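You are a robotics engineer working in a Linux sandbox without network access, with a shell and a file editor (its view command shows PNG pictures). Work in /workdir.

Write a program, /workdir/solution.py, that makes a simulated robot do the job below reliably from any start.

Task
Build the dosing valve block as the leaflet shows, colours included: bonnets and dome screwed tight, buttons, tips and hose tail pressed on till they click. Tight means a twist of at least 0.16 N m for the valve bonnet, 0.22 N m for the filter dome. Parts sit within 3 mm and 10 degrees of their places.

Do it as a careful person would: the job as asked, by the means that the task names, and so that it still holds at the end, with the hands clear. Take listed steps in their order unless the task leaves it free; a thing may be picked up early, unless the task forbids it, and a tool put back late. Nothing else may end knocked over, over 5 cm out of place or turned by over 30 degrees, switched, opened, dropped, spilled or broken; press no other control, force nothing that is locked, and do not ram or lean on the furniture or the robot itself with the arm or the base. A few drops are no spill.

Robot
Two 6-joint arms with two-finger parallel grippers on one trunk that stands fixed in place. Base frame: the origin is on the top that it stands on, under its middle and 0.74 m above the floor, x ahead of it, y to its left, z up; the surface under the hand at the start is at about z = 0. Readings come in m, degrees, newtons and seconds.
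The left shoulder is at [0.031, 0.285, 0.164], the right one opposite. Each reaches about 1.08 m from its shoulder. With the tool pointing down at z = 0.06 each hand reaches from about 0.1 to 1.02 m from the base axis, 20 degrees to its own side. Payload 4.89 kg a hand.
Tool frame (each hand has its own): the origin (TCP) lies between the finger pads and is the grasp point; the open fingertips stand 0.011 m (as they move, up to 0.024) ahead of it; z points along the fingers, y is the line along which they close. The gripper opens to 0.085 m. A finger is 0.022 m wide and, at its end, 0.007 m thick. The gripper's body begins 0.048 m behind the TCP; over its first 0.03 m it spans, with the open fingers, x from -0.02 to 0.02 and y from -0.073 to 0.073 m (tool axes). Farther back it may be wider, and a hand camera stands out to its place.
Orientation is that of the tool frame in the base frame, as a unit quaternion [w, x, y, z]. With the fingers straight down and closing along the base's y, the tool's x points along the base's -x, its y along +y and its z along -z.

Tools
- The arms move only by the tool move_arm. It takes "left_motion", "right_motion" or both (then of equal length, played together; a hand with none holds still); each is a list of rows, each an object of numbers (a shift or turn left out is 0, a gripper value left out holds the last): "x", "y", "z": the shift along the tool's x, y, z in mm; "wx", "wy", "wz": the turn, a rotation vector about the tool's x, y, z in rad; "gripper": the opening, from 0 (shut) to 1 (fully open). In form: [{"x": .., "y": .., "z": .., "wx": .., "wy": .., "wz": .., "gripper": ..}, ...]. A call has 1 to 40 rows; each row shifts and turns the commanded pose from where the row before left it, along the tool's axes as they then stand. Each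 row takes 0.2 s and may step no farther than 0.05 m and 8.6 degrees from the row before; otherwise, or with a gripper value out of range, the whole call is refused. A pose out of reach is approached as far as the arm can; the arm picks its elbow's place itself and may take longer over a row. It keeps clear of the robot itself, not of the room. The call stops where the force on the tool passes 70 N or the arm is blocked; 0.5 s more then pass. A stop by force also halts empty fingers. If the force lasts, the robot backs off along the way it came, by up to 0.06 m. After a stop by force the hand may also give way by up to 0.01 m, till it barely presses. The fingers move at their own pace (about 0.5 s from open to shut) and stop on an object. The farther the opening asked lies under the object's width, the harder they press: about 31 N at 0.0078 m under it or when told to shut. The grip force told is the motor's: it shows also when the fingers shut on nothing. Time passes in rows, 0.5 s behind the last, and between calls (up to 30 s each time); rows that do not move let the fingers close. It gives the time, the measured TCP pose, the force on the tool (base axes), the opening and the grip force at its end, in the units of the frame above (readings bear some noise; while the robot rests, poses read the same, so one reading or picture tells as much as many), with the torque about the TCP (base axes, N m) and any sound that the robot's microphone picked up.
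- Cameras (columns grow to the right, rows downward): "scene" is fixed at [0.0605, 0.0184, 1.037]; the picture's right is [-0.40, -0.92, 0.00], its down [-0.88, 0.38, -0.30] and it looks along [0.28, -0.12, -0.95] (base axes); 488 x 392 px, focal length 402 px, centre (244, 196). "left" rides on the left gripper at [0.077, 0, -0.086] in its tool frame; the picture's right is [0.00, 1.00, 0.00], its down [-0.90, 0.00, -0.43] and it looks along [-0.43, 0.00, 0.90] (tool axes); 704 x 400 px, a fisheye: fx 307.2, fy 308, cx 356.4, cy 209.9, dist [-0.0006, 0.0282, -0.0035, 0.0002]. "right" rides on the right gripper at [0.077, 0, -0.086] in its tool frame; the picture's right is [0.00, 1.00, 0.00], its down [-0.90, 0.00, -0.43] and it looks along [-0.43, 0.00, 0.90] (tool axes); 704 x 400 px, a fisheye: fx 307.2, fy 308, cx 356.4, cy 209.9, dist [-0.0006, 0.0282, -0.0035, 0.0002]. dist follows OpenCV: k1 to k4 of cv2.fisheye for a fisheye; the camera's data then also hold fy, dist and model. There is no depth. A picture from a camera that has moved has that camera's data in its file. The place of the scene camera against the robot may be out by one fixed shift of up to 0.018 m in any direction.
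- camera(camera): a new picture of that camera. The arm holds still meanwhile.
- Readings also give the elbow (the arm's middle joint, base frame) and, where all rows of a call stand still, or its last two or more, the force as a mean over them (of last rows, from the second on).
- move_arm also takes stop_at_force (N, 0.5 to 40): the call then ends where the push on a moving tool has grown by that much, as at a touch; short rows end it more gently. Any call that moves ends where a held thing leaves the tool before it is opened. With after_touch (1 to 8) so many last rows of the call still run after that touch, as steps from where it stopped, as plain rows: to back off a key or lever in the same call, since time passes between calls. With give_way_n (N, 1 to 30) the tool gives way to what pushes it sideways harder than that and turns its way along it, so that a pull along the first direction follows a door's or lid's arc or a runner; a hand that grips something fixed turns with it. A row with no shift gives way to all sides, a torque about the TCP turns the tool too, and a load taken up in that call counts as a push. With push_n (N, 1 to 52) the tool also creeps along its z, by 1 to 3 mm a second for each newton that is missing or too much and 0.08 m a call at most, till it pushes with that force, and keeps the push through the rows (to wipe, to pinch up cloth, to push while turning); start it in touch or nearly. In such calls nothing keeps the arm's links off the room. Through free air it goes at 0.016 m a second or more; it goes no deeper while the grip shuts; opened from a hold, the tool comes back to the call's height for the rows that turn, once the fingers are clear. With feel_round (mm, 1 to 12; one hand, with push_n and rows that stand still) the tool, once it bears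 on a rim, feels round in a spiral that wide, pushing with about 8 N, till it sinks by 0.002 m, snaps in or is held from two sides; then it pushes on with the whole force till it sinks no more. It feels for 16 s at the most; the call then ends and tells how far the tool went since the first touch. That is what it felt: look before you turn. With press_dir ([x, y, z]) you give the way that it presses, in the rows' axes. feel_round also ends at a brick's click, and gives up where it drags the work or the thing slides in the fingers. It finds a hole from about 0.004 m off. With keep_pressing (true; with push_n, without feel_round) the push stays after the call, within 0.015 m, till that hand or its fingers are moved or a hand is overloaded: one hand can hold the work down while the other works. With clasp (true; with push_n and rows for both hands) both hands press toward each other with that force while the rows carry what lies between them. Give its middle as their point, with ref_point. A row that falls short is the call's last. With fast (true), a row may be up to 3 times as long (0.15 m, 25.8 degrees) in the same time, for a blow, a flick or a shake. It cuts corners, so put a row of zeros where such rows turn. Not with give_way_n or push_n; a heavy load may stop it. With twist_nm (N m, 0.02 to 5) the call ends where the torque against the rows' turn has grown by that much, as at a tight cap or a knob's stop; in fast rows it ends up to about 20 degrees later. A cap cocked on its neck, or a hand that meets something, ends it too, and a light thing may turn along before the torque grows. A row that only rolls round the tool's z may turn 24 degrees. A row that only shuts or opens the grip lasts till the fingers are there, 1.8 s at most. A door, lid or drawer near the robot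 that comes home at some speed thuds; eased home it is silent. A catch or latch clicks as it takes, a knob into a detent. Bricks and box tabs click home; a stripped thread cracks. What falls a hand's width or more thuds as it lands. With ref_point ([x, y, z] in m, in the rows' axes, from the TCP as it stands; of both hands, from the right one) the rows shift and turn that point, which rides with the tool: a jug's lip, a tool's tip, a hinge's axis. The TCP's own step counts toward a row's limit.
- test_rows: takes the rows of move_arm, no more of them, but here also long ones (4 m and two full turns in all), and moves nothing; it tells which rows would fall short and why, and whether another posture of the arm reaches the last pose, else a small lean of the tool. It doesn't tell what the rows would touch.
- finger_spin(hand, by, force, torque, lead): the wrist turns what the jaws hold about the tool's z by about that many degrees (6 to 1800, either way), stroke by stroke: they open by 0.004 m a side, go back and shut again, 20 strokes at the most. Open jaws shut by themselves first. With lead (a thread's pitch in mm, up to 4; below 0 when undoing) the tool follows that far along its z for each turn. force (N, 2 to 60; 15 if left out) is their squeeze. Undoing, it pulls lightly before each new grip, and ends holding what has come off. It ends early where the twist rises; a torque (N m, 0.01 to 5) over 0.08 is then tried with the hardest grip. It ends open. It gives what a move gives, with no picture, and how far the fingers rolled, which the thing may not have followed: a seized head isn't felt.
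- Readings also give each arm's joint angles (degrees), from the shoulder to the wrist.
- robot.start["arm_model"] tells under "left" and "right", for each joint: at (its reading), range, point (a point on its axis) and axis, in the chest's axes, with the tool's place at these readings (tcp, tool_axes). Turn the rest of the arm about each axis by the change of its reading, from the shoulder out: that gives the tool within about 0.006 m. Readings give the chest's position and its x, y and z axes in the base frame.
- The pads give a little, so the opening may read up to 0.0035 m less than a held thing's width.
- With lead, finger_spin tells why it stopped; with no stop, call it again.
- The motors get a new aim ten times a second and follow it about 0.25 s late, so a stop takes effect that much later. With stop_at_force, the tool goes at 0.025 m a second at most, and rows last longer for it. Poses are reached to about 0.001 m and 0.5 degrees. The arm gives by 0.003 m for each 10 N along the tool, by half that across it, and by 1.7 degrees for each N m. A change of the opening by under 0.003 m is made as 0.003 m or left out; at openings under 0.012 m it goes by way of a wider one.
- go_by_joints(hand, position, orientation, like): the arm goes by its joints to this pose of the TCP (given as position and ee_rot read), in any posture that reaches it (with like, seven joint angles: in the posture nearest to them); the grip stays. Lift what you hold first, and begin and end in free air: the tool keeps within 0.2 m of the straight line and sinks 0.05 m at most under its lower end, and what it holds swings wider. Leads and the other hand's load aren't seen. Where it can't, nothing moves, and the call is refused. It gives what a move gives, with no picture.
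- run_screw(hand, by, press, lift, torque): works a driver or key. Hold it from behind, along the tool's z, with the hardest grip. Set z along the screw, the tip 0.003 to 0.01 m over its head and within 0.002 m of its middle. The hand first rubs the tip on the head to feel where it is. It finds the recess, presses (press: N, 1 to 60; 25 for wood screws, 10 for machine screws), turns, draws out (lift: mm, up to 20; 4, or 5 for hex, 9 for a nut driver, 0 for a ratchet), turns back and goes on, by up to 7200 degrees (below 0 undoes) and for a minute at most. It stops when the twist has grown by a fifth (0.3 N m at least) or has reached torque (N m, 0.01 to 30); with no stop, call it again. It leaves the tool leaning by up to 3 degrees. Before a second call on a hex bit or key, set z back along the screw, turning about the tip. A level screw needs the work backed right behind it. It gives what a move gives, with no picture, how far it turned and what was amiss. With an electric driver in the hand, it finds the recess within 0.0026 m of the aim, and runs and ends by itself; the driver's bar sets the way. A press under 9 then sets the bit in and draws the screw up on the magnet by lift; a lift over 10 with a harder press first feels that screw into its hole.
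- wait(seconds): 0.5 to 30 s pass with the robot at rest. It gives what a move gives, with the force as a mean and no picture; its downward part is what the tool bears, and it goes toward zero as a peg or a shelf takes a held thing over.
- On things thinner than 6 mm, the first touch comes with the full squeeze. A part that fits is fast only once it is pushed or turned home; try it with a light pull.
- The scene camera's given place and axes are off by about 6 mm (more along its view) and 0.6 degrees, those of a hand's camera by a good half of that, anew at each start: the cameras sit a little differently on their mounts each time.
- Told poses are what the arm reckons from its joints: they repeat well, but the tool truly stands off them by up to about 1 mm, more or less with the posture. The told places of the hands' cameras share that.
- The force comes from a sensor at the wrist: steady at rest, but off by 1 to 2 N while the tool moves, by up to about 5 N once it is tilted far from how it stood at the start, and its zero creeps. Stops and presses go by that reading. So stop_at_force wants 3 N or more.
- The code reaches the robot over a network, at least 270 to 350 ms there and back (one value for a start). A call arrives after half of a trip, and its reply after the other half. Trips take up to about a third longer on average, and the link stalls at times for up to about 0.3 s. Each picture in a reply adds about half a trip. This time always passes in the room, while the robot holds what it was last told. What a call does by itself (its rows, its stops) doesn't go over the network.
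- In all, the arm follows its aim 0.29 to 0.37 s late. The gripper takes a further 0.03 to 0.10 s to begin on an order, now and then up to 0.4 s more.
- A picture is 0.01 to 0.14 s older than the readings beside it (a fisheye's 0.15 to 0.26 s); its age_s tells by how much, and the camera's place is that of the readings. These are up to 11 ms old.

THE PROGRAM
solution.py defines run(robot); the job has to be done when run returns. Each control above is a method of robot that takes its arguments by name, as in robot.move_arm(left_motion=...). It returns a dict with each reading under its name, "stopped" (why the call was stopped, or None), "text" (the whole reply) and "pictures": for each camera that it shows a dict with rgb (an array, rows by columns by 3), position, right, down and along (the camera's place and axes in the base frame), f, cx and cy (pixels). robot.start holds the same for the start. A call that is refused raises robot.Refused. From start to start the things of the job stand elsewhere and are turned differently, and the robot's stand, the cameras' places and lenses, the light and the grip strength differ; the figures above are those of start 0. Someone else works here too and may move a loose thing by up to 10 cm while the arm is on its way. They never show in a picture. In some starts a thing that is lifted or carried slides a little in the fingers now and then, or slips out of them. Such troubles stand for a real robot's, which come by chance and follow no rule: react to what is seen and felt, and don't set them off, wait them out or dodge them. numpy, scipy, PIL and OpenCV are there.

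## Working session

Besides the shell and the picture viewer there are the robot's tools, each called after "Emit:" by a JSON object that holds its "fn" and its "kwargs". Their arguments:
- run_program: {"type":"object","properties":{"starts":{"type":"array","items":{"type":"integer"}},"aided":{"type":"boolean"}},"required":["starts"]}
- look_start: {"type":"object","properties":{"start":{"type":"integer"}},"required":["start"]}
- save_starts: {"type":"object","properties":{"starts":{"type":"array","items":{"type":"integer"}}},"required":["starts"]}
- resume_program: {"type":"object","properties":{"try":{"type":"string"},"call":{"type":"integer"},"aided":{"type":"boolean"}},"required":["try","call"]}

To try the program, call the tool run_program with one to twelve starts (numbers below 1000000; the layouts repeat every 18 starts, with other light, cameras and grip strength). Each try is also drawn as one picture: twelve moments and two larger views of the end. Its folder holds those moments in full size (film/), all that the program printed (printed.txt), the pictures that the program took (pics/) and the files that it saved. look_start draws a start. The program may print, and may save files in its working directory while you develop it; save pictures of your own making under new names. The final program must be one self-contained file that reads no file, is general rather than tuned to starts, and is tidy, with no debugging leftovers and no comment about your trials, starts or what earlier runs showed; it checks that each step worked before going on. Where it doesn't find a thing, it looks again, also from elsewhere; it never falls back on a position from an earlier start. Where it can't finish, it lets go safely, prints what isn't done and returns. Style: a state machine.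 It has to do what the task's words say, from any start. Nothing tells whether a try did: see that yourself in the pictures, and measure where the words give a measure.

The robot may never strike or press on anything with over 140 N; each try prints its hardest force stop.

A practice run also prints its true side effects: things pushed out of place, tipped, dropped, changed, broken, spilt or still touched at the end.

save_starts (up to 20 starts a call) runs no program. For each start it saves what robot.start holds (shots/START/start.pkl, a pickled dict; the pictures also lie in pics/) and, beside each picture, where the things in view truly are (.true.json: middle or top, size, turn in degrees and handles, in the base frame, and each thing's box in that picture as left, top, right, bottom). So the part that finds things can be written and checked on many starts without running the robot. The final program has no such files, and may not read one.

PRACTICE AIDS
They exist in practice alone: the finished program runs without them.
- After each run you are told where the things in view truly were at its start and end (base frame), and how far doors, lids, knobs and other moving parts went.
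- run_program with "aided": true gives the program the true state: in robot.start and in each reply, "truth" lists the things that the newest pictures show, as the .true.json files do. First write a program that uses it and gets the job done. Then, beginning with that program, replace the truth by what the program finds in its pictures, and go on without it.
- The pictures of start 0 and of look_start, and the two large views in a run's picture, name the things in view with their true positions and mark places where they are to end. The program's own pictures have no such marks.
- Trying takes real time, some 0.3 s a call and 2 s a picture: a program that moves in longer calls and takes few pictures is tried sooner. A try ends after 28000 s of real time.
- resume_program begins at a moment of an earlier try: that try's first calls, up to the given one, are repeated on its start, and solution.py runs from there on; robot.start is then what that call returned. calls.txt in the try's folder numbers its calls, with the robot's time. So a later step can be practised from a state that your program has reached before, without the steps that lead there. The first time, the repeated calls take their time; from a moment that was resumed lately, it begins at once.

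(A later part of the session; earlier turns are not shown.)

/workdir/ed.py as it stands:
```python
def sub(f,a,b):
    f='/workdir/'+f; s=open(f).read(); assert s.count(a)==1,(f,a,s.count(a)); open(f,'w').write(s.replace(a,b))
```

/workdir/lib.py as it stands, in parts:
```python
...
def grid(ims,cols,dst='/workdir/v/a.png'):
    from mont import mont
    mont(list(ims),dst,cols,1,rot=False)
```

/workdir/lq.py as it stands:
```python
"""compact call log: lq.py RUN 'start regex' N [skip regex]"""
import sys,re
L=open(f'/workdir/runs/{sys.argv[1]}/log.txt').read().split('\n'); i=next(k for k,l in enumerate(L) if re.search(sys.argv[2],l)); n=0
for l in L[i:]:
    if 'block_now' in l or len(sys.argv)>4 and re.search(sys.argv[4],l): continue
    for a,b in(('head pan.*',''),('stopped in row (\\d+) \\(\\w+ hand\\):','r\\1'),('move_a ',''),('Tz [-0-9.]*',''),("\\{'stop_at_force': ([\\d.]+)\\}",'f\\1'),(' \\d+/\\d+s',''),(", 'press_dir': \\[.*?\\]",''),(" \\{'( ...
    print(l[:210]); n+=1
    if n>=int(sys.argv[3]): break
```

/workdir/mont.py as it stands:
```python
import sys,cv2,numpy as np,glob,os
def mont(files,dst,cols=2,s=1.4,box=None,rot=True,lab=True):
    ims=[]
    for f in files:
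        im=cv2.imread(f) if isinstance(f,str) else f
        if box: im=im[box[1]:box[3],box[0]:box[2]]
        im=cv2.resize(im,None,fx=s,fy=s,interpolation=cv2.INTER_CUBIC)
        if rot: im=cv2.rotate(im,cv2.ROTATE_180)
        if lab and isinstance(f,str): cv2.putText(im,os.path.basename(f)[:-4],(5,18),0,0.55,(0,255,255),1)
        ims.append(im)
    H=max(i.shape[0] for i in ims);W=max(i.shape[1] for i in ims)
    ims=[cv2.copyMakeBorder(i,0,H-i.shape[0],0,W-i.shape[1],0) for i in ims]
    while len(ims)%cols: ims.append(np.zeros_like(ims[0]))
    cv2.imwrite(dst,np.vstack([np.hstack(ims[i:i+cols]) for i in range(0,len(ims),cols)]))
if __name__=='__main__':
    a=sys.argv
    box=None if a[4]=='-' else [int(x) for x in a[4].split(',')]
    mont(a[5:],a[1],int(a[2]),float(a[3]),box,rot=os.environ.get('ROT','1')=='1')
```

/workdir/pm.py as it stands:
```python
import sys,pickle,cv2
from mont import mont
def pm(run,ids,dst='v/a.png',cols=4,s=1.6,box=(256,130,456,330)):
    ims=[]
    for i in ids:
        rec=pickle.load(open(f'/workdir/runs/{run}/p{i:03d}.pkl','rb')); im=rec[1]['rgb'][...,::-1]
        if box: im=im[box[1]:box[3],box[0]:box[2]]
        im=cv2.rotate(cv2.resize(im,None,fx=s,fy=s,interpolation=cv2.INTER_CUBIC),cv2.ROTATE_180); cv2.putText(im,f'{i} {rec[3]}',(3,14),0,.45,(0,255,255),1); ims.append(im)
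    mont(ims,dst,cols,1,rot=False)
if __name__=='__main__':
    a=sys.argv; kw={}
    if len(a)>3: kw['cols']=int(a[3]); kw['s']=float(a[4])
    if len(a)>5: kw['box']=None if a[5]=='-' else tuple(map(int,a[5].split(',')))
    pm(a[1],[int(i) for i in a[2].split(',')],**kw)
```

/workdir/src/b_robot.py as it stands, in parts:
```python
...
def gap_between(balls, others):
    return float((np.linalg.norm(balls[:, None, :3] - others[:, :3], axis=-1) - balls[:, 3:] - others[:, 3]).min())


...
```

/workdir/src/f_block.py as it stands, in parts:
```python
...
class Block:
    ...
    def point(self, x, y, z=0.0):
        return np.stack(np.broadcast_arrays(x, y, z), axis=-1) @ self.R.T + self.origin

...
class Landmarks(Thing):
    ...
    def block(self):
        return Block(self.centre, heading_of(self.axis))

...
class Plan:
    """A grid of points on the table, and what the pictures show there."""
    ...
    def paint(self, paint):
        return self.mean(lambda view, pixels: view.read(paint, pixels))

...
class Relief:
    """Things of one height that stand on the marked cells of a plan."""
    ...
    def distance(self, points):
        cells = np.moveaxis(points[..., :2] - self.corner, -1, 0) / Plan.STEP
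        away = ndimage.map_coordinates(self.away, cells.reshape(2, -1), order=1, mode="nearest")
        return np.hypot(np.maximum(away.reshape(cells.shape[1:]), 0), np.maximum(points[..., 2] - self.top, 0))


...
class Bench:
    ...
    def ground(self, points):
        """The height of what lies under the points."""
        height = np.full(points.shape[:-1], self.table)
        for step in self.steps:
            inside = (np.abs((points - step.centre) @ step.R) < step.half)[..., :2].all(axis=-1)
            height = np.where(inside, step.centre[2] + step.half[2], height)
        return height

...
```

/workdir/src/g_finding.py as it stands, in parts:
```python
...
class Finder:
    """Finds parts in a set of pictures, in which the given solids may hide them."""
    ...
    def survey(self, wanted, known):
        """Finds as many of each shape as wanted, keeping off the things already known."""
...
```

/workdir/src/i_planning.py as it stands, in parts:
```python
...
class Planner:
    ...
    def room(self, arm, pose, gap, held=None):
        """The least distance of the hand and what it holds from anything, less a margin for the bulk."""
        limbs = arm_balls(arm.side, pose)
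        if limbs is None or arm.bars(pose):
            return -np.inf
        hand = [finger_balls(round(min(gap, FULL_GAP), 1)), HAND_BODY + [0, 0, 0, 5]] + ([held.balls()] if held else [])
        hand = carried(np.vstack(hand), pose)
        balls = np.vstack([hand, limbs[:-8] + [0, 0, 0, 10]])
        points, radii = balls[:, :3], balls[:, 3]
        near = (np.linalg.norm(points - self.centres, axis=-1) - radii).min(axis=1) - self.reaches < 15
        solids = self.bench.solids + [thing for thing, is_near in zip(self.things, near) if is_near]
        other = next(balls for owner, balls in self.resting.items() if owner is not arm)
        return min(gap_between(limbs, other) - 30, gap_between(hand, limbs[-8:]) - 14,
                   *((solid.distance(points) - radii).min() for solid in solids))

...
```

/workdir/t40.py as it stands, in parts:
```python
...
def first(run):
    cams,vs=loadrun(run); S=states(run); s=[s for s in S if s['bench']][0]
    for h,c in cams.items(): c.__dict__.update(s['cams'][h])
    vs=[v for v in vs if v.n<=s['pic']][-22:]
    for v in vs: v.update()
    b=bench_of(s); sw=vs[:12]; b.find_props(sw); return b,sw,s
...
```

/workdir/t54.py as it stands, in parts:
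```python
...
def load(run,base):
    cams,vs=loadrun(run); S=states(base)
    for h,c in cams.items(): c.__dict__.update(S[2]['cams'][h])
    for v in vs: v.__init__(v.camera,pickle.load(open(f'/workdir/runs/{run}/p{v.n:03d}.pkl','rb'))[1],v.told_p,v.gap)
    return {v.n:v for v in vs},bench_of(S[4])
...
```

```bash
cd /workdir && export OMP_NUM_THREADS=1 OPENBLAS_NUM_THREADS=1 && python - <<'EOF'
from ed import sub
sub('src/i_planning.py','''        return min(gap_between(limbs, other) - 30, gap_between(hand, limbs[-8:]) - 14,''','''        return min(gap_between(limbs, other) - 30, gap_between(hand, np.vstack([limbs[-8:], other[-8:]])) - 14,''')
EOF
sed -n 140,270p src/f_block.py; python lq.py 015_start40 '== survey' 200 '^#' | head -24;  python lq.py 015_start40 '== inspect bonnet \(right' 40 'TEST'
```

```text
        points, tangents, _, _ = mark.seen_from(view.eye)
        seen, ray = view.sees(points), mark.centre - view.eye
        if seen.mean() > 0.6:
            across = unit([np.cross(ray, view.R[:, 0]), np.cross(ray, np.cross(ray, view.R[:, 0]))])
            best = grid[view.support(points[seen], tangents[seen], grid @ across).argmax()]
            scale = view.focal[0] / np.linalg.norm(ray)
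            yield np.array([mark.centre] * 2), scale * best, scale * across, 2


def sight_edges(view, block, reach):
    """The same for the edges that lie near the marks' outlines, with the number of points that were tried."""
    points, tangents, _, _ = block.seen_from(view.eye)
    seen = view.sees(points)
    if seen.any():
        offsets, found, slopes = view.find_edges(points[seen], tangents[seen], reach)
        yield points[seen][found], offsets[found], slopes[found], seen.sum()


def calibrate(camera, views, block):
    """Fits the camera's mounting and the block's pose to the pictures; None if they don't agree."""
    camera.error, camera.offset = np.zeros(6), np.zeros(3)
    spread, strayed = np.array([5, 5, 5, 1, 1, 1, 10, 10, 10, 4]), np.zeros(10)
    for reach in (None, None, 5, 4, 3, 2, 2):
        slopes, offsets, count = [], [], 0
        for view in views:
            view.update()
            for points, offset, slope, tried in sight_edges(view, block, reach) if reach else sight_marks(view, block):
                turns = [np.radians(np.cross(points - pivot, slope)) for pivot in (view.eye, block.origin)]
                slopes.append(np.hstack([-slope @ view.tool_R, -turns[0] @ view.tool_R, slope, turns[1][:, 2:]]))
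                offsets.append(offset)
                count += tried
        if count < 16:
            return None
        offsets = np.concatenate(offsets)
        step = robust_step(np.vstack(slopes), offsets, reach / 4 if reach else 3, spread, strayed)
        strayed += step
        camera.error = strayed[:6].copy()
        block = Block(block.origin + step[6:9], block.heading + step[9])
    return block if (np.abs(offsets) < 0.8).sum() > 0.7 * count else None


def balance_white(camera, views, block):
    x, y = np.meshgrid(np.arange(-60.0, 21, 8), [-55.0, -45, -35, 35, 45, 55])
    points = block.point(x.ravel(), y.ravel())
    tones = np.vstack([view.read("tone", view.project(points))[view.sees(points)] for view in views])
    camera.white = 2 * np.log(np.median(tones, axis=0))


def find_leaflet(views, block):
    """The frame in the middle of the leaflet's foot, found by its two slanting sides."""
    slope, shifts = np.array([LEAFLET_DEPTH, 0, LEAFLET_HEIGHT]), np.arange(-90, 90.1, 1.5)
    sides = np.vstack([np.outer(np.linspace(0.03, 0.55, 20), slope) + [0, y, 0]
                       for y in (-LEAFLET_WIDTH / 2, LEAFLET_WIDTH / 2)])
    best, found = -np.inf, None
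    for back in np.arange(86, 117, 5.0):
        for turn in np.arange(-4.5, 4.6, 1.5):
            foot = Block(block.point(back, 0, -BLOCK_HEIGHT), block.heading + turn)
            points, moves = foot.point(*sides.T), np.outer(shifts, foot.R[:, 1])
            total = np.zeros(len(shifts))
            for view in views:
                shown = view.sees(points)
                if shown.any():
                    total += shown.sum() * view.support(points[shown], foot.R @ unit(slope), moves)
            if total.max() > best:
                best, found = total.max(), Block(foot.origin + moves[total.argmax()], foot.heading)
    return found


class Bench:
    """What stays put: the table, the block on its mat and the leaflet."""

    def __init__(self, block, leaflet):
        self.block, self.leaflet = block, leaflet
        self.table = block.origin[2] - BLOCK_HEIGHT
        self.steps = [block.box([-230, -390, -60], [80, 390, MAT_HEIGHT - BLOCK_HEIGHT]),
                      block.box([-82, -148, -60], [42, 148, -30]),
                      block.box([-70, -125, -60], [30, 125, 0])]
        lean = np.degrees(np.arctan2(LEAFLET_DEPTH, LEAFLET_HEIGHT))
        length = np.hypot(LEAFLET_DEPTH, LEAFLET_HEIGHT)
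        panel_R = leaflet.R @ about_y(lean)
        self.panel = Box(leaflet.origin + panel_R @ [30, 0, length / 2], panel_R,
                         np.array([33, LEAFLET_WIDTH / 2 + 2, length / 2 + 4]))
        self.top = Box(np.array([0, 0, self.table - 100]), np.eye(3), np.array([3000, 3000, 100]))
        self.bosses = [Post(block.point(0, y, height), 15.8) for y, height in ((LEFT, 18), (MIDDLE, 16), (RIGHT, 16))]
        self.fixtures = [self.panel, leaflet.box([0, -LEAFLET_WIDTH / 2, 0], [LEAFLET_DEPTH, LEAFLET_WIDTH / 2, 10]),
                         *self.bosses, *(Post(SHOULDER * [1, side, 1] + 70 * UP, 80) for side in (1, -1)),
                         Post(np.array([-20.0, 0, 900]), 70)]
        self.stands = self.bystanders = None

    @property
    def solids(self):
        return [self.top, *self.steps, *self.fixtures, self.stands, self.bystanders]

    def find_props(self, views):
        """Notes the parts' wooden stands, and what is larger and warm in colour, as things to keep off."""
        plan = Plan(views, lambda points: self.ground(points) + 11, self.in_sight)
        wood, orange = plan.paint("wood") > 0.4, plan.paint("orange") > 0.6
        on_mat = self.ground(plan.points) > self.table
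        stands = wood & on_mat & ~ndimage.binary_dilation(orange, iterations=2)
        large = ndimage.binary_opening(ndimage.binary_fill_holes(wood | orange) & ~on_mat, np.ones((9, 9)))
        self.stands = Relief(plan, ndimage.binary_fill_holes(stands), self.table + MAT_HEIGHT + 12.5)
        self.bystanders = Relief(plan, ndimage.binary_dilation(large, iterations=3), self.table + 95)

    def open_ground(self, points):
        """Which points lie where a part may be found."""
        x, y, _ = np.moveaxis(self.block.local(points), -1, 0)
        free = (x < 230) & (abs(y) < 500) & (self.bystanders.distance(points) > 5)
        for _, mark_x, mark_y in LANDMARKS:
            free &= np.hypot(x - mark_x, y - mark_y) > 12
        for solid in self.fixtures:
            free &= solid.distance(points) > 5
        return free

    def ground(self, points):
        """The height of what lies under the points."""
        height = np.full(points.shape[:-1], self.table)
        for step in self.steps:
            inside = (np.abs((points - step.centre) @ step.R) < step.half)[..., :2].all(axis=-1)
            height = np.where(inside, step.centre[2] + step.half[2], height)
        return height

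    def in_sight(self, eye, points):
        """Which points neither the block nor the leaflet hides from an eye."""
        hidden = np.False_
        for box in (self.steps[-1], self.panel):
            hidden = hidden | ray_hits_box((eye - box.centre) @ box.R, (points - eye) @ box.R, 1 - box.half, box.half - 1)
        return ~hidden
== survey gasket (left) 
 survey 
 yellow tip [254.3 145. 25.1] l0.0 h120 s1.49
 red button [274.3 -295. 17.6] l0.0 h78 s1.36
 orange gasket [254.3 -65.1 18. ] l0.0 h-53 s1.36
 blue button [274.1 305.2 17. ] l0.0 h91 s1.35
 white bonnet [364.6 -295.2 34.9] l0.0 h-109 s1.29
 white nozzle [425.4 229.1 26.4] l0.0 h177 s1.28
 brass hose tail [254.4 65.3 33.2] l0.0 h14 s1.24
 green seat [304.2 215. 15.9] l0.0 h-170 s1.24
 teal filter [167.2 -41.6 21.2] l0.0 h53 s1.20
 green seat [134.7 -209.4 7. ] l0.0 h46 s1.18
 blue stem [354.6 226.2 44.9] l0.0 h31 s1.11
 black nozzle [384.6 -205.7 26.7] l2.8 h102 s1.05
 black dome [434.3 355. 37.3] l1.1 h-131 s1.01
 red stem [464.7 -205.1 44.9] l0.0 h155 s0.99
 purple tip [222.8 -207.6 16.7] l91.3 h-119 s0.93
 steel spring [464.6 -274.4 18.9] l0.0 h37 s0.61
 white bonnet [380.2 439.1 27.3] l4.2 h-140 s0.60
 steel spring [462.1 269.9 18.9] l0.0 h-88 s0.59 
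== choose gasket (left) 
== plan gasket (left) 
 right [270.4 -60.7 41.2] h-75 t0.0 open 21 > [424.8 111.7 87.1] h0 t-0.0 
== approach gasket (left) 
== inspect bonnet (right) 
#285 r [479.5 -500.5 360.2] F [-0.6 0.8 0.2] g 84.7/0 
#287 l [377. 443.9 84.3] F [0.6 -0.4 0.3] g 84.7/0 
#288 pic 62 10 inspect
#290 l [377.8 434.1 84. ] F [0.6 0.9 0.3] g 84.7/0 
#291 pic 63 10 inspect
 examine white bonnet [393.7 448.6 27. ] l71.0 h140 s0.38 snug 0.11 n2 
== choose bonnet (right)
== search bonnet (right)
#293 l [379.9 432.8 143.7] F [0.5 -0.5 0. ] g 84.7/0 
#294 pic 64 10 search
#296 l [386.7 439.2 144.5] F [0.6 -0.7 0.3] g 84.7/0 
#297 pic 65 10 search
#299 l [380.3 445.6 143.5] F [1.3 -0.4 0. ] g 84.7/0 
#300 pic 66 10 search
 survey 
 white bonnet [380.4 450.3 25.9] l0.0 h68 s0.51 
== choose bonnet (right)
== inspect bonnet (right)
#302 l [378. 455.6 83.5] F [1.2 0. 0.4] g 84.7/0 
#303 pic 67 10 inspect
#305 l [377.7 445.4 82.8] F [0.8 -0.3 -0.1] g 84.7/0 
#306 pic 68 10 inspect
 examine white bonnet [389.8 464.9 27.8] l76.3 h-117 s0.41 snug 0.20 n2 
== choose bonnet (right)
== search bonnet (right)
#308 l [379.9 443.6 143.8] F [0.9 -0.6 -0.3] g 84.7/0 
#309 pic 69 10 search
#311 l [386.5 450.3 144.5] F [0.5 -0.1 -0.2] g 84.7/0 
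#312 pic 70 10 search
#314 l [380.1 456.5 143.5] F [0.8 -0.7 0. ] g 84.7/0 
#315 pic 71 10 search
 survey 
 white bonnet [528.4 324.1 27.1] l3.8 h68 s0.49 
== choose bonnet (right)
== search bonnet (right)
#317 l [450. 330.4 210.1] F [1. 0.3 0.4] g 0.0/24 
#318 pic 72 10 search
#320 l [380. 329.8 199.6] F [0.1 0.1 0.2] g 0.0/24 
#321 pic 73 10 search
```

```bash
cd /workdir && export OMP_NUM_THREADS=1 OPENBLAS_NUM_THREADS=1 && python pm.py 015_start40 1,7,8,62,64,72 2 1 - ; python - <<'EOF'
import json,glob
for f in sorted(glob.glob('/workdir/shots/4/pics/*true.json'))+sorted(glob.glob('/workdir/shots/4/*true.json')):
    d=json.load(open(f)); 
    print(f,[(t['name'],[round(1000*c) for c in t['centre']]) for t in (d if isinstance(d,list) else d.get('things',[])) if any(k in t['name'] for k in('ball','ring','bonnet','shirt'))])
EOF
```

```text
/workdir/shots/4/pics/000_left.true.json [('valve spring', [463, 270, 19]), ('valve spring', [465, -275, 19]), ('valve bonnet', [553, 309, 20]), ('yellow metering tip', [255, 145, 26]), ('valve bonnet', [365, -295, 35]), ('purple metering tip', [223, -208, 16])]
/workdir/shots/4/pics/000_right.true.json [('valve spring', [463, 270, 19]), ('valve spring', [465, -275, 19]), ('valve bonnet', [553, 309, 20]), ('yellow metering tip', [255, 145, 26]), ('valve bonnet', [365, -295, 35]), ('purple metering tip', [223, -208, 16])]
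/workdir/shots/4/pics/000_scene.true.json [('valve spring', [463, 270, 19]), ('valve spring', [465, -275, 19]), ('valve bonnet', [553, 309, 20]), ('yellow metering tip', [255, 145, 26]), ('valve bonnet', [365, -295, 35]), ('purple metering tip', [223, -208, 16])]
```

View /workdir/v/a.png

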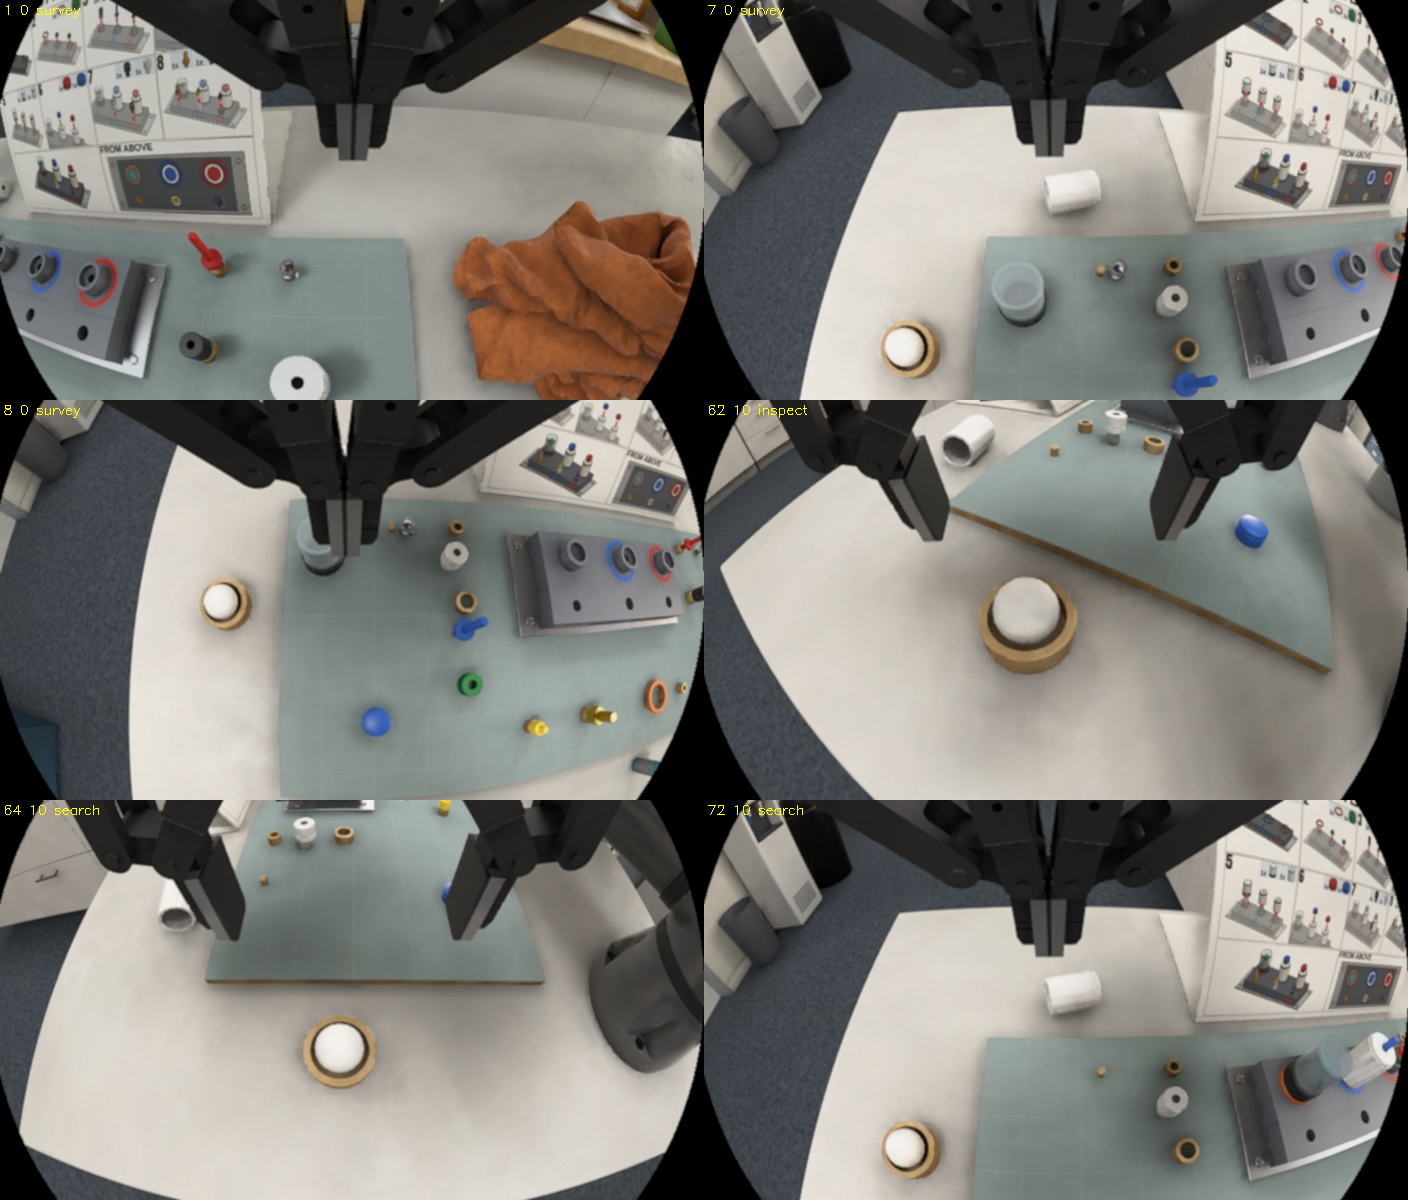

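```bash
cd /workdir && export OMP_NUM_THREADS=1 OPENBLAS_NUM_THREADS=1 && cat t40.py lib.py; ls runs | tr '\n' ' '
```

```text
from t31 import *
def first(run):
    cams,vs=loadrun(run); S=states(run); s=[s for s in S if s['bench']][0]
    for h,c in cams.items(): c.__dict__.update(s['cams'][h])
    vs=[v for v in vs if v.n<=s['pic']][-22:]
    for v in vs: v.update()
    b=bench_of(s); sw=vs[:12]; b.find_props(sw); return b,sw,s
if __name__=='__main__':
  for run in sys.argv[1:]:
    b,sw,s=first(run); F=Finder(b,sw); out=[]
    for nm,p in(('domeplace',b.block.point(10,350,-23)),('bonnetplace',b.block.point(-60,-300,-23))):
        for sh in (DOME,BONNET):
            m=F.search(sh,p,[UP],30); out.append('%s:%s'%(sh.name,'-' if not m else '%.2f/%.2f z%.1f'%(m.score,F.around(p).snugness(m),m.at(0)[2]-b.ground(m.centre))))
        out.append('|')
    print(run,*out,flush=True)
import glob,pickle,json,os,time,sys
SRC=''.join(open(f).read() for f in sorted(glob.glob('/workdir/src/*.py')))
exec(compile(SRC,'SRC','exec'))
np.set_printoptions(suppress=True,linewidth=200,precision=2)
A=lambda *x:np.array(x,float)
def loadrun(run):
    d=f'/workdir/runs/{run}/'; k=int(run.split('start')[1]); cams={}; vs=[]
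    for f in sorted(glob.glob(d+'p[0-9]*.pkl')):
        rec=pickle.load(open(f,'rb')); h,pic,r=rec[:3]
        if h not in cams:
            c=Camera.__new__(Camera); c.told_R=about_y(-25.47)@about_z(90); c.told_p=A(77,0,-86); c.error=np.zeros(6); c.offset=np.zeros(3); c.white=np.full(3,4.8); cams[h]=c
        v=View(cams[h],pic,1000*np.array(r[h+'_position']),1000*r[h+'_finger_gap']); v.tag=rec[3] if len(rec)>3 else ''; v.truth=rec[4] if len(rec)>4 else None; v.h=h; v.n=int(f[-7:-4]); vs.append(v)
    return cams,vs
def crop(v,c,half=28,s=5,things=(),pts=None):
    im=cv2.resize(v.rgb[...,::-1],None,fx=1,fy=1); u=v.project(np.array(c,float)); px=half*307/np.linalg.norm(c-v.eye); k=half*s/px
    M=np.array([[-k,0,half*s+k*u[0]],[0,-k,half*s+k*u[1]]]); o=cv2.warpAffine(im,M,(2*half*s,2*half*s),flags=cv2.INTER_CUBIC)
    P=[t.seen_from(v.eye)[0] for t in things]+([pts] if pts is not None else [])
    for p in P:
        for q in v.project(p[v.sees(p)])@M[:,:2].T+M[:,2]: cv2.circle(o,tuple(np.round(q).astype(int)),1 if s>3 else 0,(0,255,255),-1)
    return o
def grid(ims,cols,dst='/workdir/v/a.png'):
    from mont import mont
    mont(list(ims),dst,cols,1,rot=False)
002_start0 003_start0 003_start11 003_start9 004_start9 005_start1 006_start0 006_start1 006_start11 006_start15 006_start17 006_start2 006_start3 006_start4 006_start5 006_start6 006_start7 006_start9 007_start0 007_start1 007_start3 007_start4 007_start5 008_start0 008_start1 009_start10 009_start11 009_start12 009_start13 009_start14 009_start2 009_start3 009_start5 009_start6 009_start7 009_start8 009_start9 010_start10 010_start14 010_start5 010_start6 010_start8 011_start10 011_start11 011_start12 011_start14 011_start5 011_start6 011_start7 011_start8 012_start10 012_start11 012_start12 012_start13 012_start14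 012_start15 012_start16 012_start4 012_start5 012_start6 012_start7 012_start8 013_start4 014_start19 014_start35 015_start36 015_start38 015_start40 015_start41 015_start42 015_start43 015_start44 015_start45 015_start46 015_start47 015_start49 015_start50 016_start50 017_start42 018_start50 019_start50 020_start50 021_start50 022_start50 023_start50 024_start50 
```

```bash
cd /workdir && cat src/c_camera.py
```

```text
# ---------------------------------------------------------------- pictures

OPPONENTS = np.float32([[1, -0.5, -0.5], [0, 0.866, -0.866], [1 / 3, 1 / 3, 1 / 3]])
# A paint's hue, the tolerance of that hue and the least colour strength.
HUES = {"red": (5, 11, 0.6), "orange": (31, 7, 0.65), "yellow": (53, 8, 0.6), "brass": (50, 9, 0.55),
        "green": (130, 16, 0.33), "teal": (178, 13, 0.33), "blue": (213, 13, 0.45),
        "purple": (279, 20, 0.33), "wood": (36, 16, 0.33)}
# A colourless paint's range of lightness, as a logarithm against the block's grey.
GREYS = {"white": (0.1, 9), "grey": (-0.6, 0.3), "steel": (-1.2, 9), "black": (-9, -0.5), "dark": (-9, -0.4)}


def camera_axes(picture):
    u, _, vt = np.linalg.svd(np.column_stack([picture[key] for key in ("right", "down", "along")]))
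    return u @ vt


def ramp(value, zero, one):
    return np.clip((value - zero) / (one - zero), 0, 1)


class Camera:
    """A hand camera: its place on the tool as told and as calibrated, and its colour cast."""

    def __init__(self, picture, tool_p, tool_R):
        self.told_R = tool_R.T @ camera_axes(picture)
        self.told_p = tool_R.T @ (1000 * np.array(picture["position"]) - tool_p)
        self.error = np.zeros(6)        # a shift and a turn in the tool frame
        self.offset = np.zeros(3)       # how far the arm truly stands off its told poses
        self.white = np.full(3, 4.8)    # the logarithm of what the block's grey reads


class View:
    """One picture of a hand camera, with the pose of the tool that it was taken from."""

    def __init__(self, camera, picture, tool_p, gap):
        self.camera, self.told_p, self.gap = camera, tool_p, gap
        self.tool_R = camera_axes(picture) @ camera.told_R.T
        self.focal = np.array([picture["f"], picture["fy"]])
        self.centre = np.array([picture["cx"], picture["cy"]])
        self.lens = picture["dist"]
        self.rgb = np.asarray(picture["rgb"], np.uint8)
        self.size = np.array(self.rgb.shape[1::-1])
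        self.update()

    def update(self):
        """Takes over the camera's newest calibration."""
        camera, self.maps = self.camera, {}
        self.tool_p = self.told_p + camera.offset
        self.eye = self.tool_p + self.tool_R @ (camera.told_p + camera.error[:3])
        self.R = self.tool_R @ rotation(camera.error[3:]) @ camera.told_R

    def project(self, points):
        local = (points - self.eye) @ self.R
        out = np.hypot(local[..., 0], local[..., 1]) + 1e-9
        angle = np.arctan2(out, local[..., 2])
        square, k = angle * angle, self.lens
        bent = angle * (1 + square * (k[0] + square * (k[1] + square * (k[2] + square * k[3]))))
        return local[..., :2] * (bent / out)[..., None] * self.focal + self.centre

    def sees(self, points):
        """Which points are inside the picture and not behind the gripper."""
        pixels = self.project(points)
        seen = ((pixels > 5) & (pixels < self.size - 6)).all(axis=-1)
        seen &= np.linalg.norm(pixels - self.size / 2, axis=-1) < self.size[0] / 2 - 12
        eye, rays = (self.eye - self.tool_p) @ self.tool_R, (points - self.eye) @ self.tool_R
        g, t = self.gap / 2, fingertip(self.gap)
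        for low, high in (([-11, g - 0.3, -60], [11, g + 14, t]),
                          ([-14, g + 2, -90], [14, g + 28, t - 40]),
                          ([-19, 0, -120], [19, 0.5 * g + 52, -46])):
            for flip in ([1, 1, 1], [1, -1, 1]):
                seen &= ~ray_hits_box(eye * flip, rays * flip, low, high)
        return seen

    def map(self, name):
        """The picture's tones, its edges ("grain") or its likeness to a paint, kept as integers."""
        if name not in self.maps:
            if name == "tone":
                values = cv2.GaussianBlur(np.sqrt(self.rgb + np.float32(8)), (0, 0), 0.7)
            else:
                values = self.grain() if name == "grain" else self.likeness(name)
            self.maps[name] = (1000 * values).astype(np.int16)
        return self.maps[name]

    def read(self, name, pixels):
        flat = np.asarray(pixels, np.float32).reshape(len(pixels), -1, 2)
        values = cv2.remap(self.map(name), flat, None, cv2.INTER_LINEAR)
        return values.reshape(pixels.shape[:-1] + values.shape[2:]) / np.float32(1000)

    def grain(self):
        """The direction of the edges as a vector of the doubled angle, and how clear they are."""
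        gx = cv2.Sobel(self.map("tone"), cv2.CV_32F, 1, 0, scale=1 / 8000)
        gy = cv2.Sobel(self.map("tone"), cv2.CV_32F, 0, 1, scale=1 / 8000)
        xx, yy, xy = (gx * gx).sum(axis=2), (gy * gy).sum(axis=2), (gx * gy).sum(axis=2)
        return np.dstack([xx - yy, 2 * xy, xx + yy]) / (xx + yy + 0.17 ** 2)[..., None]

    def likeness(self, paint):
        logs = np.log(cv2.GaussianBlur(self.rgb, (3, 3), 0.6) + np.float32(8)) - np.float32(self.camera.white)
        warm, green, light = cv2.split(cv2.transform(logs, OPPONENTS))
        strength, hue = cv2.cartToPolar(warm, green, angleInDegrees=True)
        if paint in HUES:
            middle, width, least = HUES[paint]
            return ramp(np.abs(wrap(hue - middle)), 1.6 * width, width) * ramp(strength, 0.7 * least, least)
        darkest, lightest = GREYS[paint]
        like = ramp(light, darkest - 0.3, darkest) * ramp(light, lightest + 0.3, lightest)
        if paint == "steel":
            glitter = np.abs(light - cv2.GaussianBlur(light, (0, 0), 2.5))
            like *= ramp(cv2.GaussianBlur(glitter, (0, 0), 2), 0.04, 0.12)
        return like if paint == "dark" else like * ramp(strength, 0.32, 0.2)

    def support(self, points, tangents, shifts):
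        """How well the picture's edges follow an outline (-1 to 1), for each shifted copy of it."""
        dx, dy = unit(self.project(points + 0.1 * tangents) - self.project(points)).T
        grain = self.read("grain", self.project(points + shifts[:, None]))
        return (grain[..., 0] * (dy * dy - dx * dx) - grain[..., 1] * 2 * dx * dy).mean(axis=1)

    def find_edges(self, points, tangents, reach):
        """Looks across each piece of outline for an edge, up to reach pixels away.

        Gives how far off it lies, whether there is one, and how that distance
        changes as the point moves.
        """
        pixels = self.project(points)
        slopes = np.stack([self.project(points + 0.1 * e) - pixels for e in np.eye(3)], axis=1) / 0.1
        normals = unit(np.einsum("nk,nkc->nc", tangents, slopes))[:, ::-1] * [1, -1]
        steps = np.arange(-reach - 1, reach + 1.01, 0.5)
        tones = self.read("tone", pixels[:, None] + steps[:, None] * normals[:, None])
        contrast = np.linalg.norm(tones[:, 2:] - tones[:, :-2], axis=-1)
        before, here, after, steps = contrast[:, :-2], contrast[:, 1:-1], contrast[:, 2:], steps[2:-2]
        peaks = (here >= before) & (here > after) & (here > 0.12)
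        best = np.argmax(peaks * np.sqrt(here) * np.exp(-0.8 * (steps / reach) ** 2), axis=1)
        before, here, after, found = (a[np.arange(len(best)), best] for a in (before, here, after, peaks))
        offsets = steps[best] + 0.25 * np.clip((before - after) / (before - 2 * here + after - 1e-9), -1, 1)
        return offsets, found, np.einsum("nkc,nc->nk", slopes, normals)


def robust_step(slopes, offsets, scale, spread, strayed):
    """The change of parameters that best explains the offsets, given their prior spread."""
    step = np.zeros(len(spread))
    stiffness = np.diag(1 / np.asarray(spread, float) ** 2)
    for _ in range(5):
        weights = 1 / (1 + ((offsets - slopes @ step) / scale) ** 2)
        step = np.linalg.solve(slopes.T @ (slopes * weights[:, None]) + stiffness,
                               slopes.T @ (weights * offsets) - stiffness @ strayed)
    return step
```

```bash
cd /workdir && export OMP_NUM_THREADS=1 OPENBLAS_NUM_THREADS=1 && cat > t60.py <<'EOF'
from t40 import *
ims=[]; keep={}
for run in sys.argv[1:]:
    b,sw,s=first(run)
    plan=Plan(sw,lambda p:b.ground(p)+11,b.in_sight); w=plan.paint('wood'); o=plan.paint('orange')
    keep[run]=(w,o,b.ground(plan.points)>b.table,plan.points)
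    im=np.dstack([(b.bystanders.away<0)*160,w*255,o*255]).astype(np.uint8)[::-1,::-1].copy(); cv2.putText(im,run,(3,14),0,.45,(255,255,255),1); ims.append(im)
pickle.dump(keep,open('o60.pk','wb'))
grid(ims,3)
EOF
python t60.py 015_start36 014_start19 015_start38 015_start40 015_start41 015_start42 015_start43 015_start44 015_start45 015_start46 015_start47 012_start12 015_start49 015_start50 012_start15 012_start16 014_start35 012_start4
```

```text
Traceback (most recent call last):
  File "/workdir/t60.py", line 4, in <module>
    b,sw,s=first(run)
           ~~~~~^^^^^
  File "/workdir/t40.py", line 3, in first
    cams,vs=loadrun(run); S=states(run); s=[s for s in S if s['bench']][0]
                            ~~~~~~^^^^^
  File "/workdir/t31.py", line 3, in states
    f=open(f'/workdir/runs/{run}/states.pk','rb'); out=[]
FileNotFoundError: [Errno 2] No such file or directory: '/workdir/runs/014_start19/states.pk'
```

View /workdir/v/a.png

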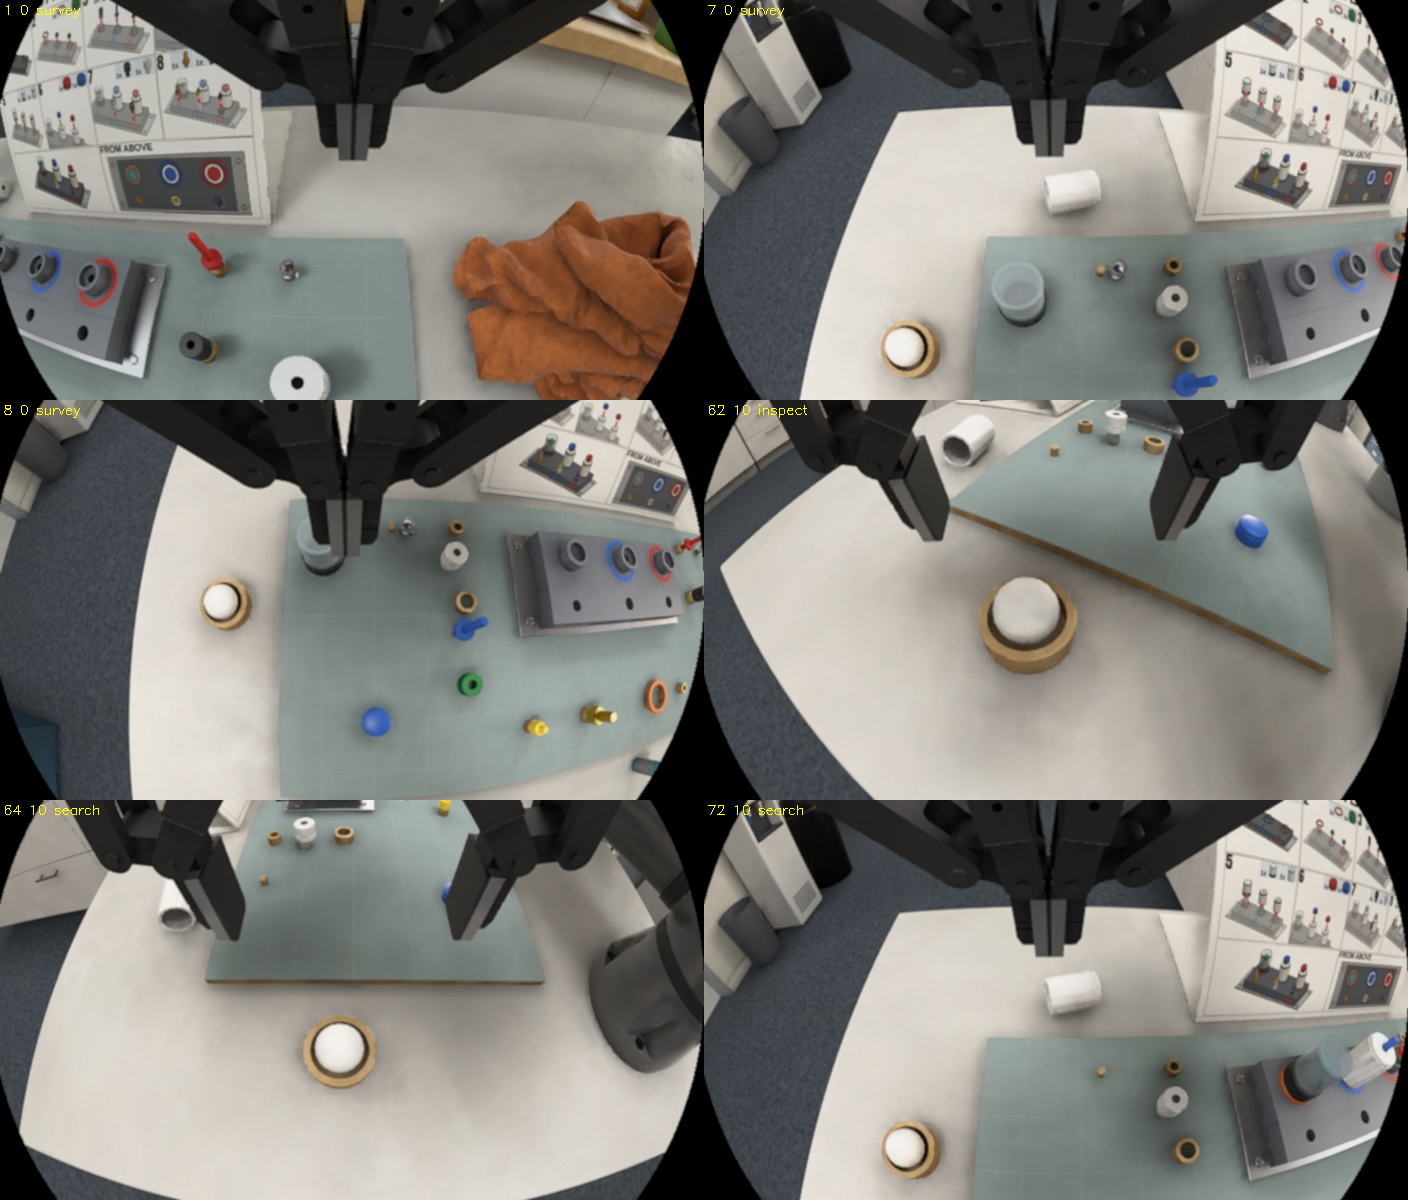

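```bash
cd /workdir && export OMP_NUM_THREADS=1 OPENBLAS_NUM_THREADS=1 && python t60.py 015_start36 015_start38 015_start40 015_start41 015_start42 015_start43 015_start44 015_start45 015_start46 015_start47 012_start12 015_start49 015_start50 012_start15 012_start16 012_start4 009_start3 012_start5 && echo ok
```

```text
ok
```

View /workdir/v/a.png

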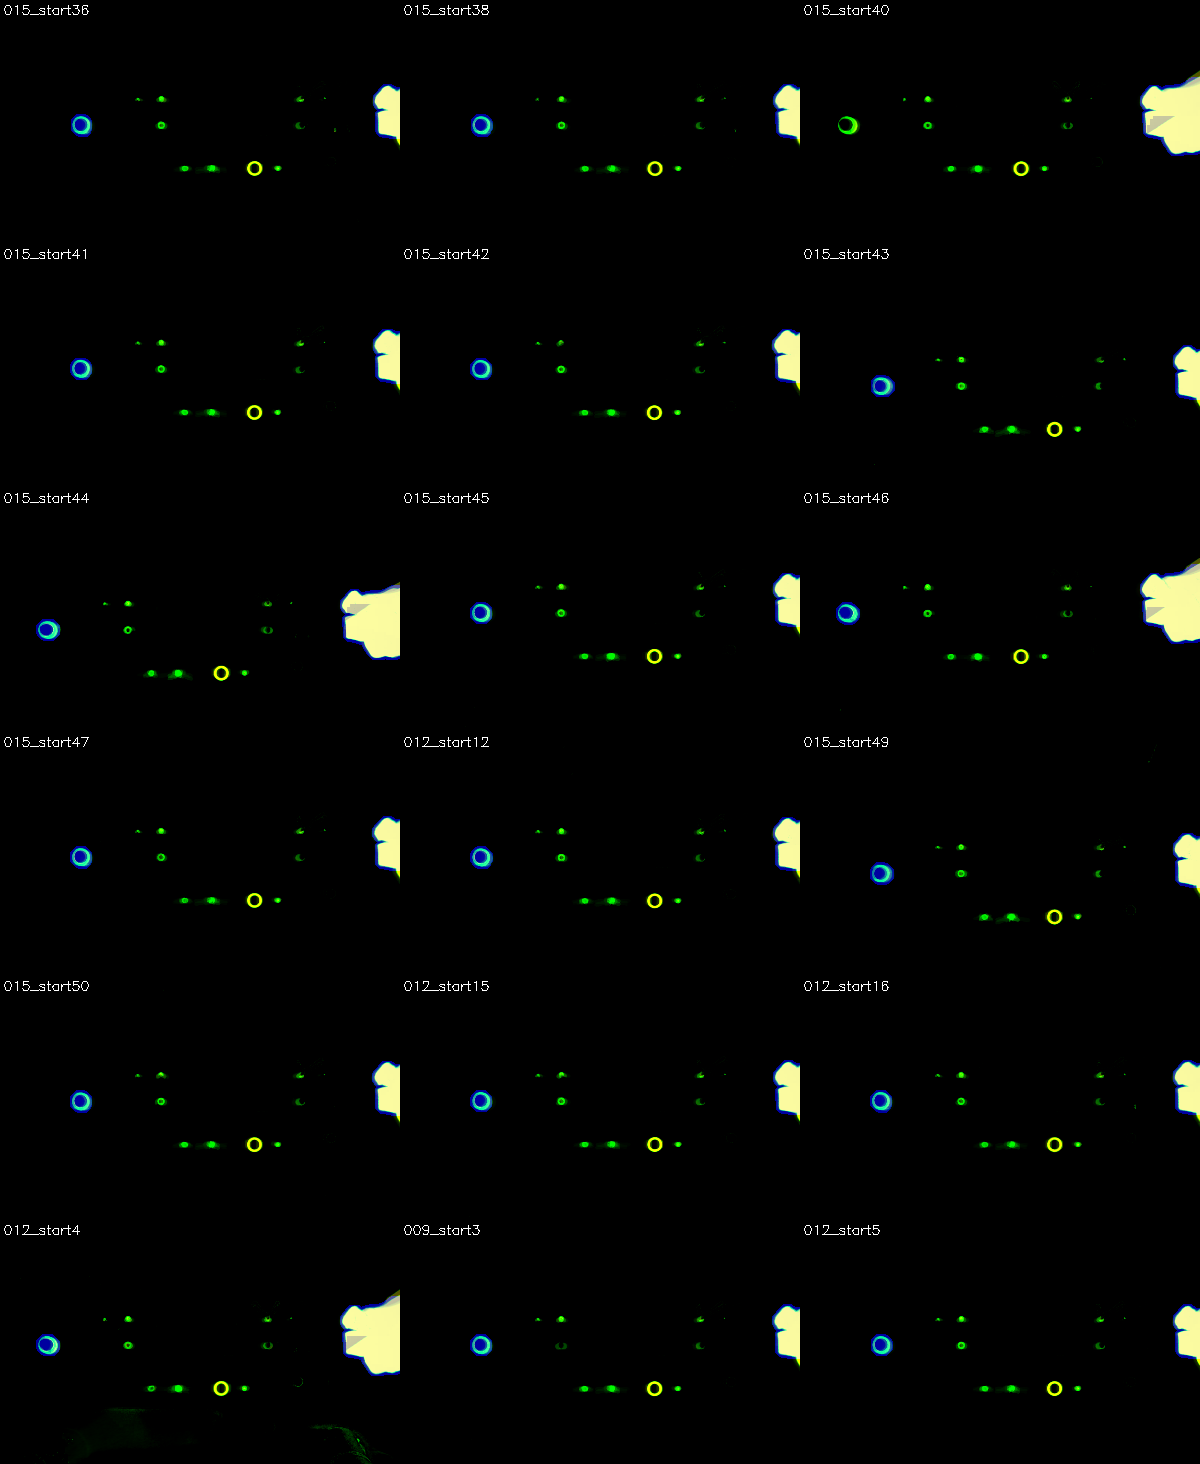

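```bash
cd /workdir && export OMP_NUM_THREADS=1 OPENBLAS_NUM_THREADS=1 && python - <<'EOF'
from ed import sub
sub('src/f_block.py','''        large = ndimage.binary_opening(ndimage.binary_fill_holes(wood | orange) & ~on_mat, np.ones((9, 9)))
''','''        warm = ndimage.binary_fill_holes(ndimage.binary_dilation((wood | orange) & ~on_mat, iterations=4))
''')
sub('src/f_block.py','''Relief(plan, ndimage.binary_dilation(large, iterations=3), self.table + 95)''','''Relief(plan, ndimage.binary_opening(warm, np.ones((13, 13))), self.table + 95)''')
EOF
cat > t61.py <<'EOF'
from t40 import *
def truth(k):
    T={}
    for f in glob.glob(f'/workdir/shots/{k%18}/pics/*.true.json'):
        d=json.load(open(f))
        for t in (d if isinstance(d,list) else d['things']):
            if 'centre' in t: T[(t['name'],tuple(np.round(100*np.array(t['centre']))))]=1000*np.array(t['centre'])
    return T
if __name__=='__main__':
  for run in sys.argv[1:]:
    b,sw,s=first(run); t0=time.time(); found=Finder(b,sw).survey(Counter(st.shape for st in STEPS),[]); T=truth(int(run.split('start')[1]))
    wrong=[t for t in found if min(np.linalg.norm(t.centre-c) for c in T.values())>9]
    missed=[(k[0],c.round()) for k,c in T.items() if not any(w in k[0] for w in('block','leaflet','mat','ball','shirt')) and min(np.linalg.norm(t.centre-c) for t in found)>9]
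    print(run,'%.0fs'%(time.time()-t0),'by%d'%(b.bystanders.distance(b.block.point(-45,535,0)[None])[0]<=0),'weak',[(t.shape.name,round(t.score,2)) for t in found if t.score<.7 and not any(t is w for w in wrong)],'WRONG',[(t.shape.name,t.centre.round().tolist(),round(t.score,2)) for t in wrong],'MISSED',missed,flush=True)
EOF
(python t61.py 015_start36 015_start38 015_start40 015_start41 015_start42 015_start43 015_start44 015_start45 015_start46 > o1.txt &
python t61.py 015_start47 012_start12 015_start49 015_start50 012_start15 012_start16 012_start4 009_start3 012_start5 > o2.txt; wait); cat o1.txt o2.txt
```

```text
015_start36 16s by0 weak [] WRONG [('dome', [434.0, 255.0, 37.0], 1.22), ('hose tail', [255.0, -35.0, 32.0], 0.75)] MISSED []
015_start38 17s by0 weak [] WRONG [('dome', [435.0, 254.0, 37.0], 1.11), ('tip', [335.0, -334.0, 24.0], 0.83), ('hose tail', [254.0, -36.0, 33.0], 0.7)] MISSED [('purple metering tip', array([ 334., -341.,   16.]))]
015_start40 17s by0 weak [('spring', 0.61), ('bonnet', 0.62)] WRONG [('hose tail', [254.0, 65.0, 33.0], 1.25), ('dome', [434.0, 355.0, 37.0], 1.02), ('spring', [437.0, 221.0, 20.0], 0.49)] MISSED [('valve spring', array([463., 270.,  19.]))]
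015_start41 22s by0 weak [('spring', 0.63)] WRONG [('dome', [436.0, 255.0, 38.0], 1.26), ('hose tail', [255.0, -34.0, 33.0], 0.68), ('spring', [431.0, 218.0, 17.0], 0.7)] MISSED [('valve spring', array([497.,  83.,  19.]))]
015_start42 15s by0 weak [] WRONG [('dome', [435.0, 255.0, 37.0], 1.0), ('hose tail', [254.0, -35.0, 33.0], 0.91)] MISSED []
015_start43 16s by0 weak [] WRONG [('tip', [204.0, 44.0, 26.0], 1.4), ('button', [224.0, -396.0, 17.0], 1.35), ('seat', [254.0, 114.0, 16.0], 1.22), ('hose tail', [204.0, -36.0, 33.0], 1.17), ('tip', [131.0, -120.0, 7.0], 0.55)] MISSED []
015_start44 15s by0 weak [] WRONG [('hose tail', [205.0, 65.0, 33.0], 1.35), ('dome', [384.0, 355.0, 38.0], 0.57)] MISSED []
015_start45 20s by0 weak [('spring', 0.62), ('nozzle', 0.6)] WRONG [('dome', [435.0, 255.0, 37.0], 1.31), ('hose tail', [256.0, -34.0, 32.0], 1.05)] MISSED []
015_start46 15s by0 weak [] WRONG [('hose tail', [255.0, 65.0, 32.0], 1.31), ('dome', [434.0, 355.0, 38.0], 0.96)] MISSED []
015_start47 23s by0 weak [('spring', 0.69), ('filter', 0.46)] WRONG [('dome', [435.0, 255.0, 37.0], 1.24), ('hose tail', [255.0, -35.0, 33.0], 0.64)] MISSED []
012_start12 13s by0 weak [] WRONG [('dome', [434.0, 254.0, 37.0], 1.21), ('hose tail', [254.0, -36.0, 33.0], 0.77)] MISSED []
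015_start49 11s by0 weak [] WRONG [('hose tail', [205.0, -35.0, 32.0], 1.1), ('tip', [128.0, -317.0, 7.0], 0.97)] MISSED []
015_start50 18s by0 weak [] WRONG [('dome', [434.0, 256.0, 37.0], 1.02), ('hose tail', [254.0, -35.0, 32.0], 0.74)] MISSED []
012_start15 15s by0 weak [] WRONG [('dome', [435.0, 254.0, 38.0], 1.2), ('hose tail', [255.0, -36.0, 32.0], 0.67)] MISSED []
012_start16 18s by0 weak [('spring', 0.65)] WRONG [('dome', [435.0, 256.0, 38.0], 1.3), ('hose tail', [254.0, -35.0, 33.0], 0.71)] MISSED []
012_start4 17s by0 weak [('spring', 0.55), ('bonnet', 0.63)] WRONG [('hose tail', [255.0, 65.0, 33.0], 1.28), ('dome', [435.0, 354.0, 37.0], 1.19)] MISSED []
009_start3 19s by0 weak [('spring', 0.36)] WRONG [('dome', [434.0, 255.0, 37.0], 1.2), ('hose tail', [254.0, -35.0, 32.0], 0.79)] MISSED []
012_start5 21s by0 weak [] WRONG [('dome', [434.0, 254.0, 37.0], 1.06), ('hose tail', [255.0, -35.0, 32.0], 0.79), ('spring', [384.0, 115.0, 19.0], 0.53)] MISSED [('valve spring', array([497.,  83.,  19.]))]
```

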